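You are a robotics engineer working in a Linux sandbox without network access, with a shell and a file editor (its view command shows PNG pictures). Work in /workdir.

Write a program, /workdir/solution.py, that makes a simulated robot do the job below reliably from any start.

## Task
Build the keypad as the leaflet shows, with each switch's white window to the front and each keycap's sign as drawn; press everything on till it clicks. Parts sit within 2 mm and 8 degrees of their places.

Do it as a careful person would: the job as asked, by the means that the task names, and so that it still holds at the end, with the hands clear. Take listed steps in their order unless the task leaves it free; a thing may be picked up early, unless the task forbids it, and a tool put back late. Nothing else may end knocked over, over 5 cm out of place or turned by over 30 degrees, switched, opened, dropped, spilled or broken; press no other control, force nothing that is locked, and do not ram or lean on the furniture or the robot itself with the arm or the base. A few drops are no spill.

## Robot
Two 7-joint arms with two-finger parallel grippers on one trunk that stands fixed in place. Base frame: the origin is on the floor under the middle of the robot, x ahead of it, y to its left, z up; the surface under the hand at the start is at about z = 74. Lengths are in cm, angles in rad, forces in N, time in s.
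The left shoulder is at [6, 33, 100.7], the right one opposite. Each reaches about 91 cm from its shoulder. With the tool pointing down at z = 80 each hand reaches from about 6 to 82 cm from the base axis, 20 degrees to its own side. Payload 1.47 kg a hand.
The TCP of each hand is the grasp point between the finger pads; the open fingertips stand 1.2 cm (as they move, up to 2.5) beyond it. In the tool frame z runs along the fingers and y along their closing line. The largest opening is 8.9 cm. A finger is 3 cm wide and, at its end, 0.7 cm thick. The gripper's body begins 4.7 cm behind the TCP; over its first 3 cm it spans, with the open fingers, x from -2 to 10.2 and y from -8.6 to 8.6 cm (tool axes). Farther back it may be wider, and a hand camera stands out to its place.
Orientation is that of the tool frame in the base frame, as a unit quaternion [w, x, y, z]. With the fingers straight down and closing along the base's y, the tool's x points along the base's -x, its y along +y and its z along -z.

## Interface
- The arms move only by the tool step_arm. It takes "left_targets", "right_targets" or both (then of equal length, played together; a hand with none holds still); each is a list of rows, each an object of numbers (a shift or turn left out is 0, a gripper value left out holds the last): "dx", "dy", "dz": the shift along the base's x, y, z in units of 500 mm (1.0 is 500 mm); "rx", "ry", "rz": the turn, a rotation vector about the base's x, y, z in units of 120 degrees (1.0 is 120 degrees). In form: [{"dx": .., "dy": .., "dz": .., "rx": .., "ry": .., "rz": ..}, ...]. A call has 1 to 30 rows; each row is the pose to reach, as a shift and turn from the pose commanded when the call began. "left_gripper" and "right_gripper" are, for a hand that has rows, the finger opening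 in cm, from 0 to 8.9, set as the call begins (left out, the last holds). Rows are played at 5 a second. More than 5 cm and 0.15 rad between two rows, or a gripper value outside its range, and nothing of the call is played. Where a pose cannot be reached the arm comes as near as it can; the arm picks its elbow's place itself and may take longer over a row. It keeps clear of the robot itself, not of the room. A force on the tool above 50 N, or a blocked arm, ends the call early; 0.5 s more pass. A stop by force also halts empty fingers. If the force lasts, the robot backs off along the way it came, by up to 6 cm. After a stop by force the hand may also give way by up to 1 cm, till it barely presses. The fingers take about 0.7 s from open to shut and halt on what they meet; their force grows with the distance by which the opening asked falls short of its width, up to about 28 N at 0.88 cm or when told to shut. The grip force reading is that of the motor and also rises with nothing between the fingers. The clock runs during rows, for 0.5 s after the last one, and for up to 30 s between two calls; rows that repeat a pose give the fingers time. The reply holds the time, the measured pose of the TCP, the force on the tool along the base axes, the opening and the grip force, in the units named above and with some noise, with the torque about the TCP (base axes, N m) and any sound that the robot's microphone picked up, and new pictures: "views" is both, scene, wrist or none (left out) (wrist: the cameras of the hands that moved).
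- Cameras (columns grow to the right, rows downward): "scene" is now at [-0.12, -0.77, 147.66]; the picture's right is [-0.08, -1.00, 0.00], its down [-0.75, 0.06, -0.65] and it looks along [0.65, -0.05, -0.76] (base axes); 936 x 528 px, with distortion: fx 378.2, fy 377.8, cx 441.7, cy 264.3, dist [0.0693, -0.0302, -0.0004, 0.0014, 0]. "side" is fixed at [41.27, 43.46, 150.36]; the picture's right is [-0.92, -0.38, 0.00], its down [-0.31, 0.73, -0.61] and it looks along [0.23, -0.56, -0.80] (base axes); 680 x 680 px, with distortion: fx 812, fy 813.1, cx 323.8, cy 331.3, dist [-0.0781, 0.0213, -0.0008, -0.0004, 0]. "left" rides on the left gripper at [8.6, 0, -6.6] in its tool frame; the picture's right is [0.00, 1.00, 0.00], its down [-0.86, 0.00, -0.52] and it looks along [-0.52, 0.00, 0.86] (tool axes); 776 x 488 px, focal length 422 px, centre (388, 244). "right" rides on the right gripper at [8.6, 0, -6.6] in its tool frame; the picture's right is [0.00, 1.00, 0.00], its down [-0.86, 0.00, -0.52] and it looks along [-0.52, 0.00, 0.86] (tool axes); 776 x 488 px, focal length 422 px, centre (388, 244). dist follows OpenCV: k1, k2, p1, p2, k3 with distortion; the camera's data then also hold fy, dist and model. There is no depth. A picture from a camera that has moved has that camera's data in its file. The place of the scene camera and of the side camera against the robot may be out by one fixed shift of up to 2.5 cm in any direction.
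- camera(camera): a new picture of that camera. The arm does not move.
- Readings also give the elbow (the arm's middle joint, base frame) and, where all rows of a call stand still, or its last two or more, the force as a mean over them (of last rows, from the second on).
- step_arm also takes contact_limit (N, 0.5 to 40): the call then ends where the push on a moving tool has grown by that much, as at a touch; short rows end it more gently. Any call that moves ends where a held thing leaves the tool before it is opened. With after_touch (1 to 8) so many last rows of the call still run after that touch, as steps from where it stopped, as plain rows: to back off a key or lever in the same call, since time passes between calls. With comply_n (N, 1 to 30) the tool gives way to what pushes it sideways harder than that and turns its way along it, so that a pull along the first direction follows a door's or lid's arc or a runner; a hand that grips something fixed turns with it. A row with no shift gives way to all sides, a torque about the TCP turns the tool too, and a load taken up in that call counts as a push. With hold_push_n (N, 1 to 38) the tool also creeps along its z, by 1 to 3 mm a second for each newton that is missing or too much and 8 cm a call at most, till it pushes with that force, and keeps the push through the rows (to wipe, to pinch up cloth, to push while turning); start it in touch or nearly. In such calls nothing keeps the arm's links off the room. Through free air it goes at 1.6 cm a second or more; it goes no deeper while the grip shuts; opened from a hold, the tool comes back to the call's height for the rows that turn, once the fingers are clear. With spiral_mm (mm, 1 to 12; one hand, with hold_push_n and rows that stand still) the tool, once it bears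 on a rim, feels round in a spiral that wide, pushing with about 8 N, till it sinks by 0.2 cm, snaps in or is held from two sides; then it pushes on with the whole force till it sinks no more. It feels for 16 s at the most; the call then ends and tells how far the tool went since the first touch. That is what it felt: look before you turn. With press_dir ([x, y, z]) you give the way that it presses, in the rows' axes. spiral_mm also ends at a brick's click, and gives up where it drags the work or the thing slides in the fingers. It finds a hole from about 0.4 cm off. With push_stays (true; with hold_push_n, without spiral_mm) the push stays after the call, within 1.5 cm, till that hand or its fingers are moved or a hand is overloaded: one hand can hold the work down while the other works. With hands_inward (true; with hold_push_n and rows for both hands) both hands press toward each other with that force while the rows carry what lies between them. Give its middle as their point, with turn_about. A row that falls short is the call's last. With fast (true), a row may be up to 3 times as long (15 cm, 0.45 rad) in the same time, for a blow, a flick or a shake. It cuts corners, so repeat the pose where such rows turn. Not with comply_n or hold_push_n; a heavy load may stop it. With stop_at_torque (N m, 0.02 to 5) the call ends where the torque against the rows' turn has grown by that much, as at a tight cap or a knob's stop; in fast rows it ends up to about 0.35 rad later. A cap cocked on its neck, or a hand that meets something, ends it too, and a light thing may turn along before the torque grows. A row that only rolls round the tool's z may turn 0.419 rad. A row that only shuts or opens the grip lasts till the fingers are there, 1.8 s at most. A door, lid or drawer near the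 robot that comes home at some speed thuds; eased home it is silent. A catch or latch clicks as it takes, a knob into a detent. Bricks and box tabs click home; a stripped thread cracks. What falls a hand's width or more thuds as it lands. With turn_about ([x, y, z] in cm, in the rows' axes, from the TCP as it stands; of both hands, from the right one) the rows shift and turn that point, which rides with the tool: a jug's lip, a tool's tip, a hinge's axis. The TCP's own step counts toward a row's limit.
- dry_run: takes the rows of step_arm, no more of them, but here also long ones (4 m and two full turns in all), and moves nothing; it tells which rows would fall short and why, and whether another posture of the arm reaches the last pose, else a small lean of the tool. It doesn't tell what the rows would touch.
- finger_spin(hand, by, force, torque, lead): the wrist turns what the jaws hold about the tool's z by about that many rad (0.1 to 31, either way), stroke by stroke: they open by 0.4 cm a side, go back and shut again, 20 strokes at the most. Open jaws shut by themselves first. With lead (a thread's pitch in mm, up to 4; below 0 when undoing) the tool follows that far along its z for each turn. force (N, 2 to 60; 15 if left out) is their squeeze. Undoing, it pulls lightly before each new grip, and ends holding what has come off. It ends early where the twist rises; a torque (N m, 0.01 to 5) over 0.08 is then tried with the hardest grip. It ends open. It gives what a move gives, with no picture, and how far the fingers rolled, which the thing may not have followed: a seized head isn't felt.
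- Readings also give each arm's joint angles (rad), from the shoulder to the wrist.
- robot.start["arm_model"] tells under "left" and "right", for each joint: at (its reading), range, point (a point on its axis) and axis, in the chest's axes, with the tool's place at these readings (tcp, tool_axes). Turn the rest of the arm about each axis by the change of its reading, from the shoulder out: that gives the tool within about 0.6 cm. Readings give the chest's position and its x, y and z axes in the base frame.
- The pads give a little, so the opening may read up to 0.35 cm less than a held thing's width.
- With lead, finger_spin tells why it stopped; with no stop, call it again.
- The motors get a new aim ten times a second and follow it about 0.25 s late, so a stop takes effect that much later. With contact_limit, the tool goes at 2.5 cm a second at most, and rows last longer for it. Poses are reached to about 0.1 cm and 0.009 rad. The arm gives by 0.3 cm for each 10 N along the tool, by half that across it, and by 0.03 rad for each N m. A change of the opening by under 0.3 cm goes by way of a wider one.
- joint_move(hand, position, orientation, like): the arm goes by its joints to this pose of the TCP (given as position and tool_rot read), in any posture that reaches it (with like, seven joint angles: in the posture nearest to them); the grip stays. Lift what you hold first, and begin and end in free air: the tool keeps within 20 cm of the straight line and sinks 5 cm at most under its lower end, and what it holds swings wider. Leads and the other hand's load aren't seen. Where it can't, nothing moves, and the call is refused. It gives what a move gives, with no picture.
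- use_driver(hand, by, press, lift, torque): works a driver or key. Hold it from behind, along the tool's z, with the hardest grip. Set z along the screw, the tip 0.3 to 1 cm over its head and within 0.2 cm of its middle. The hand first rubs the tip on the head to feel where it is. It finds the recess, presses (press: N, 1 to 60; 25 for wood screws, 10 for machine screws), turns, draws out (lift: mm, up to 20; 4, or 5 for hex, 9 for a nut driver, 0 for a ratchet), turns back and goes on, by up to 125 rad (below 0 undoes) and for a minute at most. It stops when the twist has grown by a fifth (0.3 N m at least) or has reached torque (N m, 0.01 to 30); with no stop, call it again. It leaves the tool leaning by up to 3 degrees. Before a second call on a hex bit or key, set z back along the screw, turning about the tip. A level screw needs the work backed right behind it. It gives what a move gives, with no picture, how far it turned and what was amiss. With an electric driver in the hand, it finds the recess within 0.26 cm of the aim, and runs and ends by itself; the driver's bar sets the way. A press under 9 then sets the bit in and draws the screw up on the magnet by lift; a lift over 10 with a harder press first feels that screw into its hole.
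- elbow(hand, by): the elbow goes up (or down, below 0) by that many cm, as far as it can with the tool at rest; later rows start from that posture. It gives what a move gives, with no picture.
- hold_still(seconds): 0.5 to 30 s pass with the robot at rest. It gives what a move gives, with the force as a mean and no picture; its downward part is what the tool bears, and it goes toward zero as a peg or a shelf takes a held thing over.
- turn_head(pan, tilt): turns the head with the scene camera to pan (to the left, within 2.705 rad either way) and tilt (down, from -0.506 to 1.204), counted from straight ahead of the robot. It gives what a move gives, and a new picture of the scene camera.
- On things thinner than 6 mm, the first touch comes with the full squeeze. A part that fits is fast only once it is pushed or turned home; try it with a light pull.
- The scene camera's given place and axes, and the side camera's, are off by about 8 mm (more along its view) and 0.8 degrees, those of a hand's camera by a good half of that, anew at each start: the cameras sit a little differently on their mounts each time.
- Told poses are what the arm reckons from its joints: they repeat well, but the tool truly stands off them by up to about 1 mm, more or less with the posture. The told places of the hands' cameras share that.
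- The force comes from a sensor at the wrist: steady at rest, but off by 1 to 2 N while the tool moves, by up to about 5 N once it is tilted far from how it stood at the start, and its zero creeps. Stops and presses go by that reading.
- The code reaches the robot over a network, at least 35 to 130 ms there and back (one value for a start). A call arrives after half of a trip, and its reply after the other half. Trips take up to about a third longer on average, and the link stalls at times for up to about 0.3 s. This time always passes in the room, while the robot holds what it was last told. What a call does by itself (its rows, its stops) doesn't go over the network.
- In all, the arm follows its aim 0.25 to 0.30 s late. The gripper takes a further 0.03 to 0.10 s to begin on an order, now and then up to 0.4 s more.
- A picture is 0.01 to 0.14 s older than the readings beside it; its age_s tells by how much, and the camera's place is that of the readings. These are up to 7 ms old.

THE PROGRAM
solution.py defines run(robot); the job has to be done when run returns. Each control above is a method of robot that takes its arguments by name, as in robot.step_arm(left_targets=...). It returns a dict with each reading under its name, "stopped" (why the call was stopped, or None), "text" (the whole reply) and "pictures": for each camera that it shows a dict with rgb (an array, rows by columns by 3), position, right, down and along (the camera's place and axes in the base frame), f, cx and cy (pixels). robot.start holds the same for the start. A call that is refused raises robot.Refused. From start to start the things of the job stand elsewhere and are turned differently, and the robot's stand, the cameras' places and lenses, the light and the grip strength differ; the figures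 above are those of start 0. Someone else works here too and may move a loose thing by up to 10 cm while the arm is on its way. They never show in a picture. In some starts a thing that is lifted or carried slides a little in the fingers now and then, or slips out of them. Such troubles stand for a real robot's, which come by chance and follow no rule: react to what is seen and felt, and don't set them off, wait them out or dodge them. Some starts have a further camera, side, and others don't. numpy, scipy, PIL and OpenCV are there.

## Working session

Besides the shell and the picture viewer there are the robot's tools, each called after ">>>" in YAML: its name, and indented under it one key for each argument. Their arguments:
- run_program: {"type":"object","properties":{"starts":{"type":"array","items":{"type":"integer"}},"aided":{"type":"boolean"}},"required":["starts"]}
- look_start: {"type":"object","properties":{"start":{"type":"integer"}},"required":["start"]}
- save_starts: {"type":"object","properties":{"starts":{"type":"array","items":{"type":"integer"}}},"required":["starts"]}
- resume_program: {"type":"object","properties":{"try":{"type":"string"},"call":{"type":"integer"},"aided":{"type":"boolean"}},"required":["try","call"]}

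Start 0 reads:
t: 0.0
left_position: [43.28, 16.36, 100.87]
left_tool_rot: [0.0, -0.001, 1.0, 0.0]
left_force: [0.0, 0.0, 0.0]
left_moment: [0.0, 0.0, 0.0]
left_gripper_width: 8.88
left_grasp_force: 0.1
left_joint angles: [0.686, -0.236, -0.243, 2.161, -0.059, 1.211, -2.669]
left_elbow: [5.29, 35.2, 130.38]
right_position: [40.31, -22.52, 108.83]
right_tool_rot: [0.0, -0.001, 1.0, 0.001]
right_force: [0.0, 0.0, 0.0]
right_moment: [0.0, 0.0, 0.0]
right_gripper_width: 8.88
right_grasp_force: 0.3
right_joint angles: [1.361, -0.63, -0.756, 2.065, -0.415, 1.564, -2.429]
right_elbow: [6.61, -47.61, 126.61]
chest position: [0.0, 0.0, 100.69]
chest axes: [[1.0, 0.0004, 0.0], [-0.0004, 1.0, 0.0], [0.0, 0.0, 1.0]]
head pan, tilt: [-0.077, 0.857]
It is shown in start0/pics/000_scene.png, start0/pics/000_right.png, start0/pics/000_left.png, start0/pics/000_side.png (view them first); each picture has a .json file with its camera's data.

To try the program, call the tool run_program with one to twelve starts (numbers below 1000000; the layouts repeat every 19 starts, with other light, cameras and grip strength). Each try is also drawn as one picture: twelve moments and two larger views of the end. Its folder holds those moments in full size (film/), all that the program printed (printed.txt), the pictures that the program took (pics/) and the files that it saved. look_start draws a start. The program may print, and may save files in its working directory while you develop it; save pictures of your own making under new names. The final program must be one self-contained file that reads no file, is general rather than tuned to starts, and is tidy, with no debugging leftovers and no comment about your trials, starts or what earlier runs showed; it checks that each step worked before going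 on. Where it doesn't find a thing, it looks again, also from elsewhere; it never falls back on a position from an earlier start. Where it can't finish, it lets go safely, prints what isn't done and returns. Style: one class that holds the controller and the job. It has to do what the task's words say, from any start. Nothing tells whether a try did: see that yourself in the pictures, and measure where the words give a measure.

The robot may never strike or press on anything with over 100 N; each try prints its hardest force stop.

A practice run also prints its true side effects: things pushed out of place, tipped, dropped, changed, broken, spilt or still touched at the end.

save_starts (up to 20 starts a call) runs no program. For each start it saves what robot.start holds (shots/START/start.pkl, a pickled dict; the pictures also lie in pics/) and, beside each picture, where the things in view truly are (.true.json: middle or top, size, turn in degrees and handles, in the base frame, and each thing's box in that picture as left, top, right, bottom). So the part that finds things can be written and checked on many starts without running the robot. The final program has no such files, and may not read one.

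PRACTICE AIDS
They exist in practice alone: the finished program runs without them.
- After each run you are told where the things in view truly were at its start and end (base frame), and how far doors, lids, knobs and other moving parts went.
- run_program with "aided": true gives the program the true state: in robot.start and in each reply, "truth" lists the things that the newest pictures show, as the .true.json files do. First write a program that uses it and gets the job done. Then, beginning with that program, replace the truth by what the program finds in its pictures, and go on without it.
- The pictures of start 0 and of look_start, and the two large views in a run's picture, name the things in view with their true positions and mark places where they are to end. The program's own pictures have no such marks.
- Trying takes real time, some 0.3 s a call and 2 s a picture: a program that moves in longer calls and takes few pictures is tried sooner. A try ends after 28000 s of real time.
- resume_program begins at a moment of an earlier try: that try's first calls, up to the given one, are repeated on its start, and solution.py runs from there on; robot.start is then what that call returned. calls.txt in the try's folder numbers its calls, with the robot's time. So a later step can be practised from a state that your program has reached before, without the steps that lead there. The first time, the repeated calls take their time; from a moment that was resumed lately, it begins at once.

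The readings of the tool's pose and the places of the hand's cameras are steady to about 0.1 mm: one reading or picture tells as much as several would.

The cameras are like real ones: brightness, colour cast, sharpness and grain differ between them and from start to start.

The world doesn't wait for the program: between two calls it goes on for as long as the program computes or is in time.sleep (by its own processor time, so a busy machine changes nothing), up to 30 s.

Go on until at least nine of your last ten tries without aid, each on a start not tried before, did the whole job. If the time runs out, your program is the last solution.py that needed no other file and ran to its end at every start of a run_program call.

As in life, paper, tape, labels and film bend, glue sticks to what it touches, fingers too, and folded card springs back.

```bash
cd /workdir; ls -laR . | head -100; cat start0/pics/*.json; nproc; free -g; python3 -c "import cv2, numpy, scipy; print(cv2.__version__, numpy.__version__, scipy.__version__)"
```

```text
.:
total 16
drwxr-xr-x  4 agent agent 4096 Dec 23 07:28 .
drwxr-xr-x 22 root  root  4096 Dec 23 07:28 ..
drwxr-xr-x  2 agent agent 4096 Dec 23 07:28 pics
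drwxr-xr-x  3 agent agent 4096 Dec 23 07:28 start0

./pics:
total 8
drwxr-xr-x 2 agent agent 4096 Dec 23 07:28 .
drwxr-xr-x 4 agent agent 4096 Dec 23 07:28 ..

./start0:
total 12
drwxr-xr-x 3 agent agent 4096 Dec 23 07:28 .
drwxr-xr-x 4 agent agent 4096 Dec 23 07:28 ..
drwxr-xr-x 2 agent agent 4096 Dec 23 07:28 pics

./start0/pics:
total 2088
drwxr-xr-x 2 agent agent   4096 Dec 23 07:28 .
drwxr-xr-x 3 agent agent   4096 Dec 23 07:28 ..
-rw-r--r-- 1 agent agent    192 Jan  1  1970 000_left.json
-rw-r--r-- 1 agent agent 399157 Jan  1  1970 000_left.png
-rw-r--r-- 1 agent agent    193 Jan  1  1970 000_right.json
-rw-r--r-- 1 agent agent 490380 Jan  1  1970 000_right.png
-rw-r--r-- 1 agent agent    276 Jan  1  1970 000_scene.json
-rw-r--r-- 1 agent agent 626433 Jan  1  1970 000_scene.png
-rw-r--r-- 1 agent agent    276 Jan  1  1970 000_side.json
-rw-r--r-- 1 agent agent 590817 Jan  1  1970 000_side.png
{"position": [34.68, 16.35, 107.51], "right": [-0.001, 1.0, 0.0007], "down": [0.8564, 0.0005, 0.5163], "along": [0.5163, 0.0012, -0.8564], "f": 421.5, "cx": 388.0, "cy": 244.0, "age_s": 0.015}{"position": [31.62, -22.58, 115.55], "right": [-0.0016, 1.0, 0.0026], "down": [0.8563, 0.0001, 0.5165], "along": [0.5165, 0.003, -0.8563], "f": 421.5, "cx": 388.0, "cy": 244.0, "age_s": 0.043}{"position": [-0.12, -0.77, 147.66], "right": [-0.0757, -0.9971, 0.0], "down": [-0.7536, 0.0572, -0.6548], "along": [0.6529, -0.0495, -0.7558], "f": 378.2, "cx": 441.7, "cy": 264.3, "fy": 377.8, "dist": [0.0693, -0.0302, -0.0004, 0.0014, 0], "model": "radial", "age_s": 0.036}{"position": [41.27, 43.46, 150.36], "right": [-0.9232, -0.3843, 0.0], "down": [-0.3059, 0.735, -0.6051], "along": [0.2325, -0.5587, -0.7961], "f": 812.0, "cx": 323.8, "cy": 331.3, "fy": 813.1, "dist": [-0.0781, 0.0213, -0.0008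, -0.0004, 0], "model": "radial", "age_s": 0.044}2
               total        used        free      shared  buff/cache   available
Mem:               3           0           3           0           0           3
Swap:              0           0           0
4.12.0 2.3.5 1.16.1
```

View /workdir/start0/pics/000_scene.png

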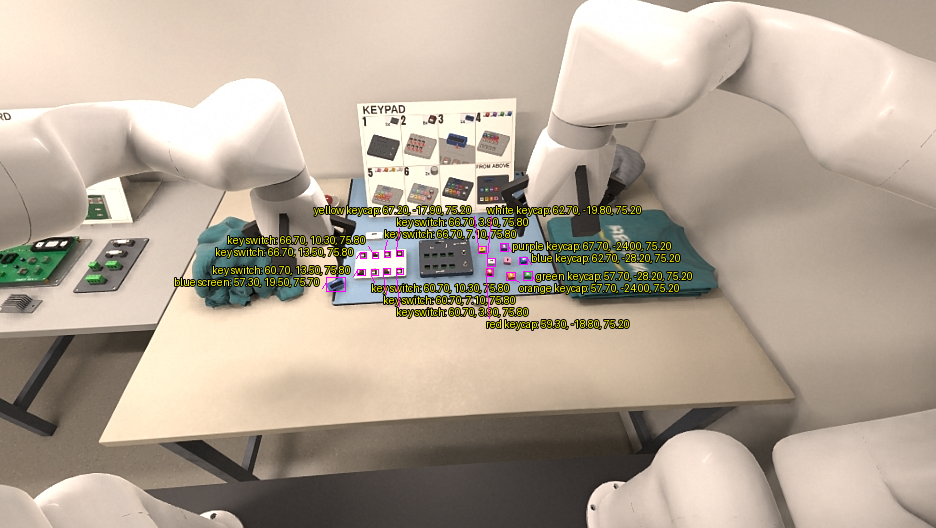

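View /workdir/start0/pics/000_right.png

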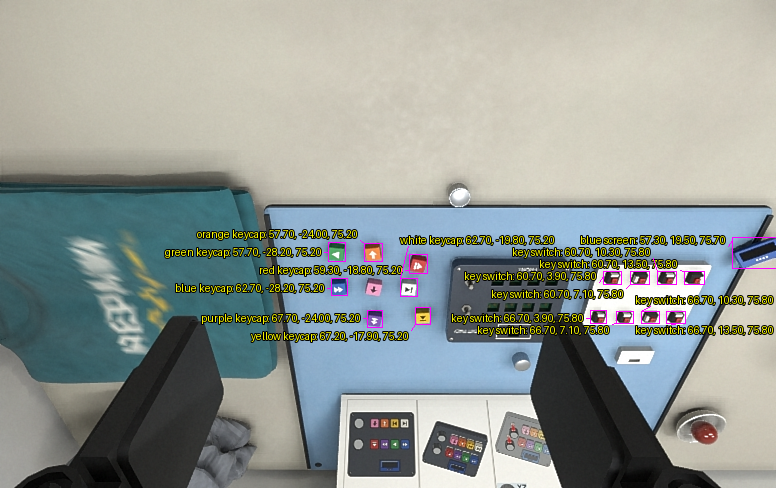

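View /workdir/start0/pics/000_left.png

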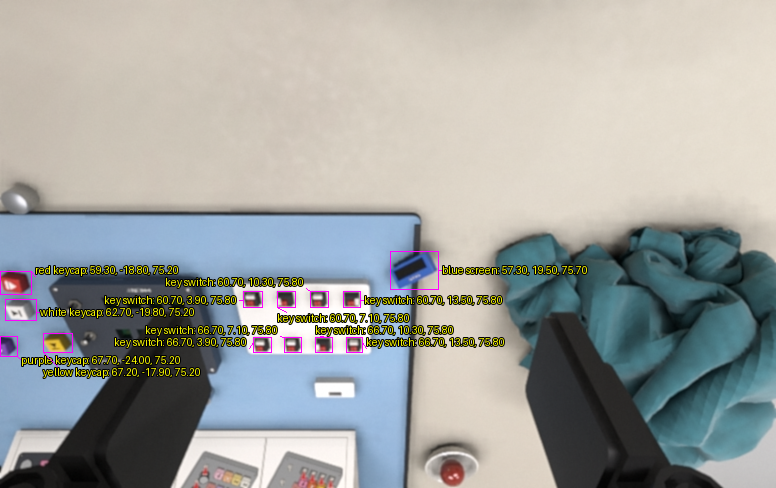

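View /workdir/start0/pics/000_side.png

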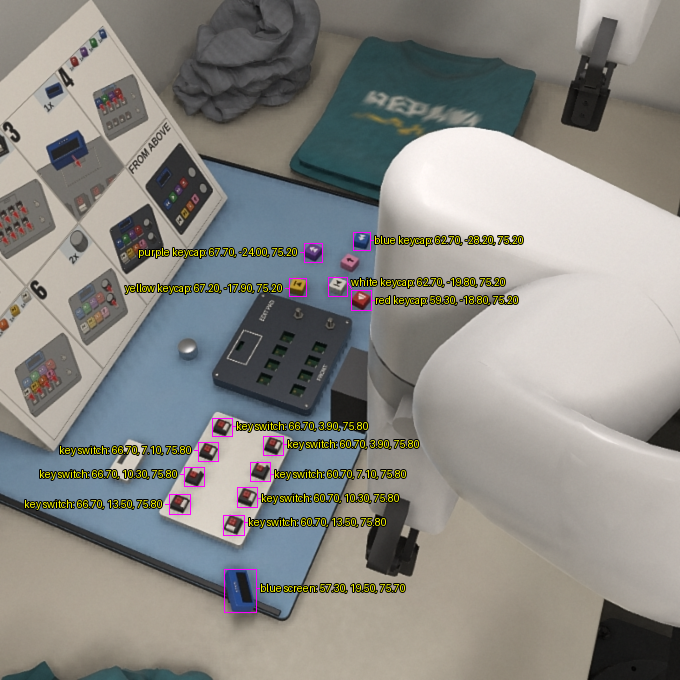

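>>> save_starts:
  starts: [0,1,2,3,4,5,6,7,8,9,10,11,12,13,14,15,16,17,18]

```text
shots/0: start.pkl, pics/000_scene.true.json, pics/000_right.true.json, pics/000_left.true.json, pics/000_side.true.json
shots/1: start.pkl, pics/000_scene.true.json, pics/000_right.true.json, pics/000_left.true.json, pics/000_side.true.json
shots/2: start.pkl, pics/000_scene.true.json, pics/000_right.true.json, pics/000_left.true.json, pics/000_side.true.json
shots/3: start.pkl, pics/000_scene.true.json, pics/000_right.true.json, pics/000_left.true.json, pics/000_side.true.json
shots/4: start.pkl, pics/000_scene.true.json, pics/000_right.true.json, pics/000_left.true.json, pics/000_side.true.json
shots/5: start.pkl, pics/000_scene.true.json, pics/000_right.true.json, pics/000_left.true.json, pics/000_side.true.json
shots/6: start.pkl, pics/000_scene.true.json, pics/000_right.true.json, pics/000_left.true.json, pics/000_side.true.json
shots/7: start.pkl, pics/000_scene.true.json, pics/000_right.true.json, pics/000_left.true.json, pics/000_side.true.json
shots/8: start.pkl, pics/000_scene.true.json, pics/000_right.true.json, pics/000_left.true.json, pics/000_side.true.json
shots/9: start.pkl, pics/000_scene.true.json, pics/000_right.true.json, pics/000_left.true.json, pics/000_side.true.json
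shots/10: start.pkl, pics/000_scene.true.json, pics/000_right.true.json, pics/000_left.true.json, pics/000_side.true.json
shots/11: start.pkl, pics/000_scene.true.json, pics/000_right.true.json, pics/000_left.true.json, pics/000_side.true.json
shots/12: start.pkl, pics/000_scene.true.json, pics/000_right.true.json, pics/000_left.true.json, pics/000_side.true.json
shots/13: start.pkl, pics/000_scene.true.json, pics/000_right.true.json, pics/000_left.true.json, pics/000_side.true.json
shots/14: start.pkl, pics/000_scene.true.json, pics/000_right.true.json, pics/000_left.true.json, pics/000_side.true.json
shots/15: start.pkl, pics/000_scene.true.json, pics/000_right.true.json, pics/000_left.true.json, pics/000_side.true.json
shots/16: start.pkl, pics/000_scene.true.json, pics/000_right.true.json, pics/000_left.true.json, pics/000_side.true.json
shots/17: start.pkl, pics/000_scene.true.json, pics/000_right.true.json, pics/000_left.true.json, pics/000_side.true.json
shots/18: start.pkl, pics/000_scene.true.json, pics/000_right.true.json, pics/000_left.true.json, pics/000_side.true.json
```

```bash
cd /workdir; ls -R shots/0; cat shots/0/pics/000_scene.true.json; echo; python3 -c "
import pickle
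s=pickle.load(open('shots/0/start.pkl','rb'))
for k,v in s.items():
    if k=='pictures':
        for c,p in v.items(): print(c,{a:(b if a!='rgb' else b.shape) for a,b in p.items()})
    else: print(k,':',v)
"
```

```text
shots/0:
pics
start.pkl

shots/0/pics:
000_left.json
000_left.png
000_left.true.json
000_right.json
000_right.png
000_right.true.json
000_scene.json
000_scene.png
000_scene.true.json
000_side.json
000_side.png
000_side.true.json
{"time_s": 0.0, "things": [{"name": "key switch", "centre": [66.7, 13.5, 75.8], "size": [1.6, 1.6, 1.8], "yaw": -90.0, "tilt": 0, "foot_top_z": [74.9, 76.7], "box": [360, 252, 366, 258]}, {"name": "key switch", "centre": [66.7, 10.3, 75.8], "size": [1.6, 1.6, 1.8], "yaw": 0.0, "tilt": 0, "foot_top_z": [74.9, 76.7], "box": [372, 252, 378, 258]}, {"name": "key switch", "centre": [66.7, 7.1, 75.8], "size": [1.6, 1.6, 1.8], "yaw": -90.0, "tilt": 0, "foot_top_z": [74.9, 76.7], "box": [384, 251, 390, 257]}, {"name": "key switch", "centre": [66.7, 3.9, 75.8], "size": [1.6, 1.6, 1.8], "yaw": -90.0, "tilt": 0, "foot_top_z": [74.9, 76.7], "box": [396, 250, 403, 256]}, {"name": "key switch", "centre": [60.7, 13.5, 75.8], "size": [1.6, 1.6, 1.8], "yaw": -180.0, "tilt": 0, "foot_top_z": [74.9, 76.7], "box": [357, 269, 365, 275]}, {"name": "key switch", "centre": [60.7, 10.3, 75.8], "size": [1.6, 1.6, 1.8], "yaw": -90.0, "tilt": 0, "foot_top_z": [74.9, 76.7], "box": [371, 269, 378, 275]}, {"name": "key switch", "centre": [60.7, 7.1, 75.8], "size": [1.6, 1.6, 1.8], "yaw": 0.0, "tilt": 0, "foot_top_z": [74.9, 76.7], "box": [383, 268, 390, 274]}, {"name": "key switch", "centre": [60.7, 3.9, 75.8], "size": [1.6, 1.6, 1.8], "yaw": -90.0, "tilt": 0, "foot_top_z": [74.9, 76.7], "box": [396, 268, 402, 274]}, {"name": "blue screen", "centre": [57.3,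 19.5, 75.7], "size": [4.0, 2.0, 1.7], "yaw": -52.0, "tilt": 33, "foot_top_z": [74.1, 77.3], "box": [326, 277, 345, 291]}, {"name": "blue keycap", "centre": [62.7, -28.2, 75.2], "size": [1.8, 1.8, 1.0], "yaw": -86.0, "tilt": 0, "foot_top_z": [74.7, 75.7], "box": [519, 257, 527, 264]}, {"name": "green keycap", "centre": [57.7, -28.2, 75.2], "size": [1.8, 1.8, 1.0], "yaw": -98.0, "tilt": 0, "foot_top_z": [74.7, 75.7], "box": [523, 271, 532, 280]}, {"name": "purple keycap", "centre": [67.7, -24.0, 75.2], "size": [1.8, 1.8, 1.0], "yaw": -10.0, "tilt": 0, "foot_top_z": [74.7, 75.7], "box": [500, 243, 508, 251]}, {"name": "red keycap", "centre": [59.3, -18.8, 75.2], "size": [1.8, 1.8, 1.0], "yaw": -12.0, "tilt": 0, "foot_top_z": [74.7, 75.7], "box": [486, 268, 493, 276]}, {"name": "white keycap", "centre": [62.7, -19.8, 75.2], "size": [1.8, 1.8, 1.0], "yaw": -95.0, "tilt": 0, "foot_top_z": [74.7, 75.7], "box": [487, 258, 495, 266]}, {"name": "yellow keycap", "centre": [67.2, -17.9, 75.2], "size": [1.8, 1.8, 1.0], "yaw": 4.0, "tilt": 0, "foot_top_z": [74.7, 75.7], "box": [478, 246, 486, 253]}, {"name": "orange keycap", "centre": [57.7, -24.0, 75.2], "size": [1.8, 1.8, 1.0], "yaw": -83.0, "tilt": 0, "foot_top_z": [74.7, 75.7], "box": [506, 272, 515, 280]}]}
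stopped : None
text : t: 0.0
left_position: [43.28, 16.36, 100.87]
left_tool_rot: [0.0, -0.001, 1.0, 0.0]
left_force: [0.0, 0.0, 0.0]
left_moment: [0.0, 0.0, 0.0]
left_gripper_width: 8.88
left_grasp_force: 0.1
left_joint angles: [0.686, -0.236, -0.243, 2.161, -0.059, 1.211, -2.669]
left_elbow: [5.29, 35.2, 130.38]
right_position: [40.31, -22.52, 108.83]
right_tool_rot: [0.0, -0.001, 1.0, 0.001]
right_force: [0.0, 0.0, 0.0]
right_moment: [0.0, 0.0, 0.0]
right_gripper_width: 8.88
right_grasp_force: 0.3
right_joint angles: [1.361, -0.63, -0.756, 2.065, -0.415, 1.564, -2.429]
right_elbow: [6.61, -47.61, 126.61]
chest position: [0.0, 0.0, 100.69]
chest axes: [[1.0, 0.0004, 0.0], [-0.0004, 1.0, 0.0], [0.0, 0.0, 1.0]]
head pan, tilt: [-0.077, 0.857]
t : 0.0
left_position : [43.28, 16.36, 100.87]
left_tool_rot : [0.0, -0.001, 1.0, 0.0]
left_force : [0.0, 0.0, 0.0]
left_moment : [0.0, 0.0, 0.0]
left_gripper_width : 8.88
left_grasp_force : 0.1
left_joint angles : [0.686, -0.236, -0.243, 2.161, -0.059, 1.211, -2.669]
left_elbow : [5.29, 35.2, 130.38]
right_position : [40.31, -22.52, 108.83]
right_tool_rot : [0.0, -0.001, 1.0, 0.001]
right_force : [0.0, 0.0, 0.0]
right_moment : [0.0, 0.0, 0.0]
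right_gripper_width : 8.88
right_grasp_force : 0.3
right_joint angles : [1.361, -0.63, -0.756, 2.065, -0.415, 1.564, -2.429]
right_elbow : [6.61, -47.61, 126.61]
chest position : [0.0, 0.0, 100.69]
chest axes : [[1.0, 0.0004, 0.0], [-0.0004, 1.0, 0.0], [0.0, 0.0, 1.0]]
head pan, tilt : [-0.077, 0.857]
scene {'position': array([-1.2000e-01, -7.7000e-01,  1.4766e+02]), 'right': array([-0.0757, -0.9971,  0.    ]), 'down': array([-0.7536,  0.0572, -0.6548]), 'along': array([ 0.6529, -0.0495, -0.7558]), 'f': 378.2, 'cx': 441.7, 'cy': 264.3, 'fy': 377.8, 'dist': array([ 0.0693, -0.0302, -0.0004,  0.0014,  0.    ]), 'model': 'radial', 'age_s': 0.036, 'rgb': (528, 936, 3)}
right {'position': array([ 31.62, -22.58, 115.55]), 'right': array([-0.0016,  1.    ,  0.0026]), 'down': array([8.563e-01, 1.000e-04, 5.165e-01]), 'along': array([ 0.5165,  0.003 , -0.8563]), 'f': 421.5, 'cx': 388.0, 'cy': 244.0, 'age_s': 0.043, 'rgb': (488, 776, 3)}
left {'position': array([ 34.68,  16.35, 107.51]), 'right': array([-1.e-03,  1.e+00,  7.e-04]), 'down': array([8.564e-01, 5.000e-04, 5.163e-01]), 'along': array([ 0.5163,  0.0012, -0.8564]), 'f': 421.5, 'cx': 388.0, 'cy': 244.0, 'age_s': 0.015, 'rgb': (488, 776, 3)}
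side {'position': array([ 41.27,  43.46, 150.36]), 'right': array([-0.9232, -0.3843,  0.    ]), 'down': array([-0.3059,  0.735 , -0.6051]), 'along': array([ 0.2325, -0.5587, -0.7961]), 'f': 812.0, 'cx': 323.8, 'cy': 331.3, 'fy': 813.1, 'dist': array([-0.0781,  0.0213, -0.0008, -0.0004,  0.    ]), 'model': 'radial', 'age_s': 0.044, 'rgb': (680, 680, 3)}
arm_model : {'left': {'at': [0.68644, -0.23597, -0.24278, 2.16089, -0.06004, 1.21073, -2.66948], 'range': [[-3.05433, 3.05433], [-2.02458, 2.05949], [-3.05433, 3.05433], [-0.05236, 3.15905], [-3.05433, 3.05433], [-1.65806, 3.10669], [-3.05433, 3.05433]], 'point': [[6.0, 33.0, 0.0], [6.0, 33.0, 0.0], [0.7, 37.34, 28.49], [5.33, 35.18, 29.68], [36.53, 19.8, 24.85], [36.53, 19.8, 24.85], [43.3, 16.35, 15.15]], 'axis': [[0.0, 0.0, -1.0], [0.6338, 0.7735, 0.0], [0.1809, -0.1482, -0.9723], [0.4344, 0.899, -0.0562], [-0.8338, 0.4249, 0.3524], [0.454, 0.891, -0.0001], [0.0002, 0.0001, 1.0]], 'slides': [False, False, False, False, False, False, False], 'tcp': [43.3, 16.35, 0.17], 'tool_axes': [[-1.0, -0.0009, 0.0002], [-0.0009, 1.0, -0.0001], [-0.0002, -0.0001, -1.0]]}, 'right': {'at': [1.36188, -0.63059, -0.7566, 2.06542, -0.41504, 1.56329, -2.43002], 'range': [[-3.05433, 3.05433], [-2.02458, 2.05949], [-3.05433, 3.05433], [-0.05236, 3.15905], [-3.05433, 3.05433], [-1.65806, 3.10669], [-3.05433, 3.05433]], 'point': [[6.0, -33.0, 0.0], [6.0, -33.0, 0.0], [2.42, -49.9, 23.67], [6.58, -47.63, 25.92], [34.57, -27.57, 32.8], [34.57, -27.57, 32.8], [40.32, -22.57, 23.11]], 'axis': [[0.0, 0.0, 1.0], [-0.9783, 0.2074, 0.0], [-0.1223, -0.5767, 0.8077], [-0.5964, 0.6932, 0.4047], [0.7563, 0.6542, -0.0061], [-0.6542, 0.7563, 0.0016], [0.0001, 0.0021, -1.0]], 'slides': [False, False, False, False, False, False, False], 'tcp': [40.32, -22.54,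 8.13], 'tool_axes': [[-1.0, -0.0016, -0.0001], [-0.0016, 1.0, 0.0021], [0.0001, 0.0021, -1.0]]}}
```

```bash
cd /workdir; mkdir -p v; cat > tools.py <<'E'
import cv2, numpy as np
def sheet(ims, cols, path, labels=None):
    h=max(i.shape[0] for i in ims); w=max(i.shape[1] for i in ims)
    rows=(len(ims)+cols-1)//cols
    S=np.zeros((rows*h,cols*w,3),np.uint8)
    for k,i in enumerate(ims):
        r,c=divmod(k,cols); S[r*h:r*h+i.shape[0],c*w:c*w+i.shape[1]]=i
        cv2.putText(S,str(labels[k] if labels else k),(c*w+3,r*h+16),0,0.55,(0,0,255),2)
    cv2.imwrite(path,S)
E
python3 -c "
from tools import *
ims=[cv2.resize(cv2.imread(f'shots/{i}/pics/000_scene.png')[60:360,240:700],None,fx=1.4,fy=1.4,interpolation=cv2.INTER_CUBIC) for i in range(19)]
sheet(ims[:9],3,'v/a.png'); sheet(ims[9:],3,'v/b.png',list(range(9,19)))
"
python3 -c "
import json,glob
for i in range(19):
    seen={}
    for f in sorted(glob.glob(f'shots/{i}/pics/*.true.json')):
        for t in json.load(open(f))['things']:
            seen[(t['name'],tuple(t['centre']))]=t
    print(i,[f.split('_')[-1][:-10] for f in sorted(glob.glob(f'shots/{i}/pics/*.true.json'))])
    if i<4:
      for k,t in sorted(seen.items()): print('   ',t['name'],t['centre'],t['size'],t['yaw'],t['tilt'],t['foot_top_z'])
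    else: print('   ',sorted(set(k[0] for k in seen)))
"
```

```text
0 ['left', 'right', 'scene', 'side']
    blue keycap [62.7, -28.2, 75.2] [1.8, 1.8, 1.0] -86.0 0 [74.7, 75.7]
    blue screen [57.3, 19.5, 75.7] [4.0, 2.0, 1.7] -52.0 33 [74.1, 77.3]
    green keycap [57.7, -28.2, 75.2] [1.8, 1.8, 1.0] -98.0 0 [74.7, 75.7]
    key switch [60.7, 3.9, 75.8] [1.6, 1.6, 1.8] -90.0 0 [74.9, 76.7]
    key switch [60.7, 7.1, 75.8] [1.6, 1.6, 1.8] 0.0 0 [74.9, 76.7]
    key switch [60.7, 10.3, 75.8] [1.6, 1.6, 1.8] -90.0 0 [74.9, 76.7]
    key switch [60.7, 13.5, 75.8] [1.6, 1.6, 1.8] -180.0 0 [74.9, 76.7]
    key switch [66.7, 3.9, 75.8] [1.6, 1.6, 1.8] -90.0 0 [74.9, 76.7]
    key switch [66.7, 7.1, 75.8] [1.6, 1.6, 1.8] -90.0 0 [74.9, 76.7]
    key switch [66.7, 10.3, 75.8] [1.6, 1.6, 1.8] 0.0 0 [74.9, 76.7]
    key switch [66.7, 13.5, 75.8] [1.6, 1.6, 1.8] -90.0 0 [74.9, 76.7]
    orange keycap [57.7, -24.0, 75.2] [1.8, 1.8, 1.0] -83.0 0 [74.7, 75.7]
    purple keycap [67.7, -24.0, 75.2] [1.8, 1.8, 1.0] -10.0 0 [74.7, 75.7]
    red keycap [59.3, -18.8, 75.2] [1.8, 1.8, 1.0] -12.0 0 [74.7, 75.7]
    white keycap [62.7, -19.8, 75.2] [1.8, 1.8, 1.0] -95.0 0 [74.7, 75.7]
    yellow keycap [67.2, -17.9, 75.2] [1.8, 1.8, 1.0] 4.0 0 [74.7, 75.7]
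1 ['left', 'right', 'scene', 'side']
    blue keycap [57.7, -18.2, 75.2] [1.8, 1.8, 1.0] -86.0 0 [74.7, 75.7]
    blue screen [70.4, 6.8, 75.3] [4.0, 2.0, 1.7] 104.0 26 [74.1, 76.5]
    green keycap [54.3, -20.1, 75.2] [1.8, 1.8, 1.0] -79.0 0 [74.7, 75.7]
    key switch [55.7, 13.9, 75.8] [1.6, 1.6, 1.8] -90.0 0 [74.9, 76.7]
    key switch [55.7, 17.1, 75.8] [1.6, 1.6, 1.8] 0.0 0 [74.9, 76.7]
    key switch [55.7, 20.3, 75.8] [1.6, 1.6, 1.8] -90.0 0 [74.9, 76.7]
    key switch [55.7, 23.5, 75.8] [1.6, 1.6, 1.8] -180.0 0 [74.9, 76.7]
    key switch [61.7, 13.9, 75.8] [1.6, 1.6, 1.8] -90.0 0 [74.9, 76.7]
    key switch [61.7, 17.1, 75.8] [1.6, 1.6, 1.8] -90.0 0 [74.9, 76.7]
    key switch [61.7, 20.3, 75.8] [1.6, 1.6, 1.8] 0.0 0 [74.9, 76.7]
    key switch [61.7, 23.5, 75.8] [1.6, 1.6, 1.8] -90.0 0 [74.9, 76.7]
    orange keycap [52.7, -14.0, 75.2] [1.8, 1.8, 1.0] -83.0 0 [74.7, 75.7]
    purple keycap [62.7, -14.0, 75.2] [1.8, 1.8, 1.0] -10.0 0 [74.7, 75.7]
    red keycap [52.7, -9.8, 75.2] [1.8, 1.8, 1.0] -80.0 0 [74.7, 75.7]
    white keycap [57.7, -9.8, 75.2] [1.8, 1.8, 1.0] -95.0 0 [74.7, 75.7]
    yellow keycap [62.7, -9.8, 75.2] [1.8, 1.8, 1.0] -174.0 0 [74.7, 75.7]
2 ['left', 'right', 'scene', 'side']
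    blue keycap [58.9, -23.3, 75.2] [1.8, 1.8, 1.0] 4.0 0 [74.7, 75.7]
    blue screen [55.1, 23.5, 75.5] [4.0, 2.0, 1.7] 25.0 40 [74.2, 76.8]
    green keycap [52.7, -23.2, 75.2] [1.8, 1.8, 1.0] -98.0 0 [74.7, 75.7]
    key switch [55.7, 8.9, 75.8] [1.6, 1.6, 1.8] -90.0 0 [74.9, 76.7]
    key switch [55.7, 12.1, 75.8] [1.6, 1.6, 1.8] 0.0 0 [74.9, 76.7]
    key switch [55.7, 15.3, 75.8] [1.6, 1.6, 1.8] -90.0 0 [74.9, 76.7]
    key switch [55.7, 18.5, 75.8] [1.6, 1.6, 1.8] -180.0 0 [74.9, 76.7]
    key switch [61.7, 8.9, 75.8] [1.6, 1.6, 1.8] -90.0 0 [74.9, 76.7]
    key switch [61.7, 12.1, 75.8] [1.6, 1.6, 1.8] -90.0 0 [74.9, 76.7]
    key switch [61.7, 15.3, 75.8] [1.6, 1.6, 1.8] 0.0 0 [74.9, 76.7]
    key switch [61.7, 18.5, 75.8] [1.6, 1.6, 1.8] -90.0 0 [74.9, 76.7]
    orange keycap [52.7, -19.0, 75.2] [1.8, 1.8, 1.0] -83.0 0 [74.7, 75.7]
    purple keycap [62.7, -19.0, 75.2] [1.8, 1.8, 1.0] -10.0 0 [74.7, 75.7]
    red keycap [52.7, -14.8, 75.2] [1.8, 1.8, 1.0] -80.0 0 [74.7, 75.7]
    white keycap [57.7, -14.8, 75.2] [1.8, 1.8, 1.0] -95.0 0 [74.7, 75.7]
    yellow keycap [62.7, -14.8, 75.2] [1.8, 1.8, 1.0] -174.0 0 [74.7, 75.7]
3 ['left', 'right', 'scene', 'side']
    blue keycap [57.7, -28.2, 75.2] [1.8, 1.8, 1.0] -86.0 0 [74.7, 75.7]
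    blue screen [43.0, -12.9, 75.0] [4.0, 2.0, 1.7] -101.0 90 [74.0, 76.0]
    green keycap [52.7, -28.2, 75.2] [1.8, 1.8, 1.0] -98.0 0 [74.7, 75.7]
    key switch [55.7, 3.9, 75.8] [1.6, 1.6, 1.8] -90.0 0 [74.9, 76.7]
    key switch [55.7, 7.1, 75.8] [1.6, 1.6, 1.8] 0.0 0 [74.9, 76.7]
    key switch [55.7, 10.3, 75.8] [1.6, 1.6, 1.8] -90.0 0 [74.9, 76.7]
    key switch [55.7, 13.5, 75.8] [1.6, 1.6, 1.8] -180.0 0 [74.9, 76.7]
    key switch [61.7, 3.9, 75.8] [1.6, 1.6, 1.8] -90.0 0 [74.9, 76.7]
    key switch [61.7, 7.1, 75.8] [1.6, 1.6, 1.8] -90.0 0 [74.9, 76.7]
    key switch [61.7, 10.3, 75.8] [1.6, 1.6, 1.8] 0.0 0 [74.9, 76.7]
    key switch [61.7, 13.5, 75.8] [1.6, 1.6, 1.8] -90.0 0 [74.9, 76.7]
    orange keycap [52.7, -24.0, 75.2] [1.8, 1.8, 1.0] -83.0 0 [74.7, 75.7]
    purple keycap [62.7, -24.0, 75.2] [1.8, 1.8, 1.0] -10.0 0 [74.7, 75.7]
    red keycap [51.6, -17.9, 75.2] [1.8, 1.8, 1.0] -25.0 0 [74.7, 75.7]
    white keycap [57.7, -19.8, 75.2] [1.8, 1.8, 1.0] -95.0 0 [74.7, 75.7]
    yellow keycap [62.7, -19.8, 75.2] [1.8, 1.8, 1.0] -174.0 0 [74.7, 75.7]
4 ['left', 'right', 'scene', 'side']
    ['blue keycap', 'blue screen', 'green keycap', 'key switch', 'orange keycap', 'purple keycap', 'red keycap', 'white keycap', 'yellow keycap']
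5 ['left', 'right', 'scene', 'side']
    ['blue keycap', 'blue screen', 'green keycap', 'key switch', 'orange keycap', 'purple keycap', 'red keycap', 'white keycap', 'yellow keycap']
6 ['left', 'right', 'scene', 'side']
    ['blue keycap', 'blue screen', 'green keycap', 'key switch', 'orange keycap', 'purple keycap', 'red keycap', 'white keycap', 'yellow keycap']
7 ['left', 'right', 'scene', 'side']
    ['blue keycap', 'blue screen', 'green keycap', 'key switch', 'orange keycap', 'purple keycap', 'red keycap', 'white keycap', 'yellow keycap']
8 ['left', 'right', 'scene', 'side']
    ['blue keycap', 'blue screen', 'green keycap', 'key switch', 'orange keycap', 'purple keycap', 'red keycap', 'white keycap', 'yellow keycap']
9 ['left', 'right', 'scene', 'side']
    ['blue keycap', 'blue screen', 'green keycap', 'key switch', 'orange keycap', 'purple keycap', 'red keycap', 'white keycap', 'yellow keycap']
10 ['left', 'right', 'scene', 'side']
    ['blue keycap', 'blue screen', 'green keycap', 'key switch', 'orange keycap', 'purple keycap', 'red keycap', 'white keycap', 'yellow keycap']
11 ['left', 'right', 'scene', 'side']
    ['blue keycap', 'blue screen', 'green keycap', 'key switch', 'orange keycap', 'purple keycap', 'red keycap', 'white keycap', 'yellow keycap']
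12 ['left', 'right', 'scene', 'side']
    ['blue keycap', 'blue screen', 'green keycap', 'key switch', 'orange keycap', 'purple keycap', 'red keycap', 'white keycap', 'yellow keycap']
13 ['left', 'right', 'scene', 'side']
    ['blue keycap', 'blue screen', 'green keycap', 'key switch', 'orange keycap', 'purple keycap', 'red keycap', 'white keycap', 'yellow keycap']
14 ['left', 'right', 'scene', 'side']
    ['blue keycap', 'blue screen', 'green keycap', 'key switch', 'orange keycap', 'purple keycap', 'red keycap', 'white keycap', 'yellow keycap']
15 ['left', 'right', 'scene', 'side']
    ['blue keycap', 'blue screen', 'green keycap', 'key switch', 'orange keycap', 'purple keycap', 'red keycap', 'white keycap', 'yellow keycap']
16 ['left', 'right', 'scene', 'side']
    ['blue keycap', 'blue screen', 'green keycap', 'key switch', 'orange keycap', 'purple keycap', 'red keycap', 'white keycap', 'yellow keycap']
17 ['left', 'right', 'scene', 'side']
    ['blue keycap', 'blue screen', 'green keycap', 'key switch', 'orange keycap', 'purple keycap', 'red keycap', 'white keycap', 'yellow keycap']
18 ['left', 'right', 'scene', 'side']
    ['blue keycap', 'blue screen', 'green keycap', 'key switch', 'orange keycap', 'purple keycap', 'red keycap', 'white keycap', 'yellow keycap']
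```

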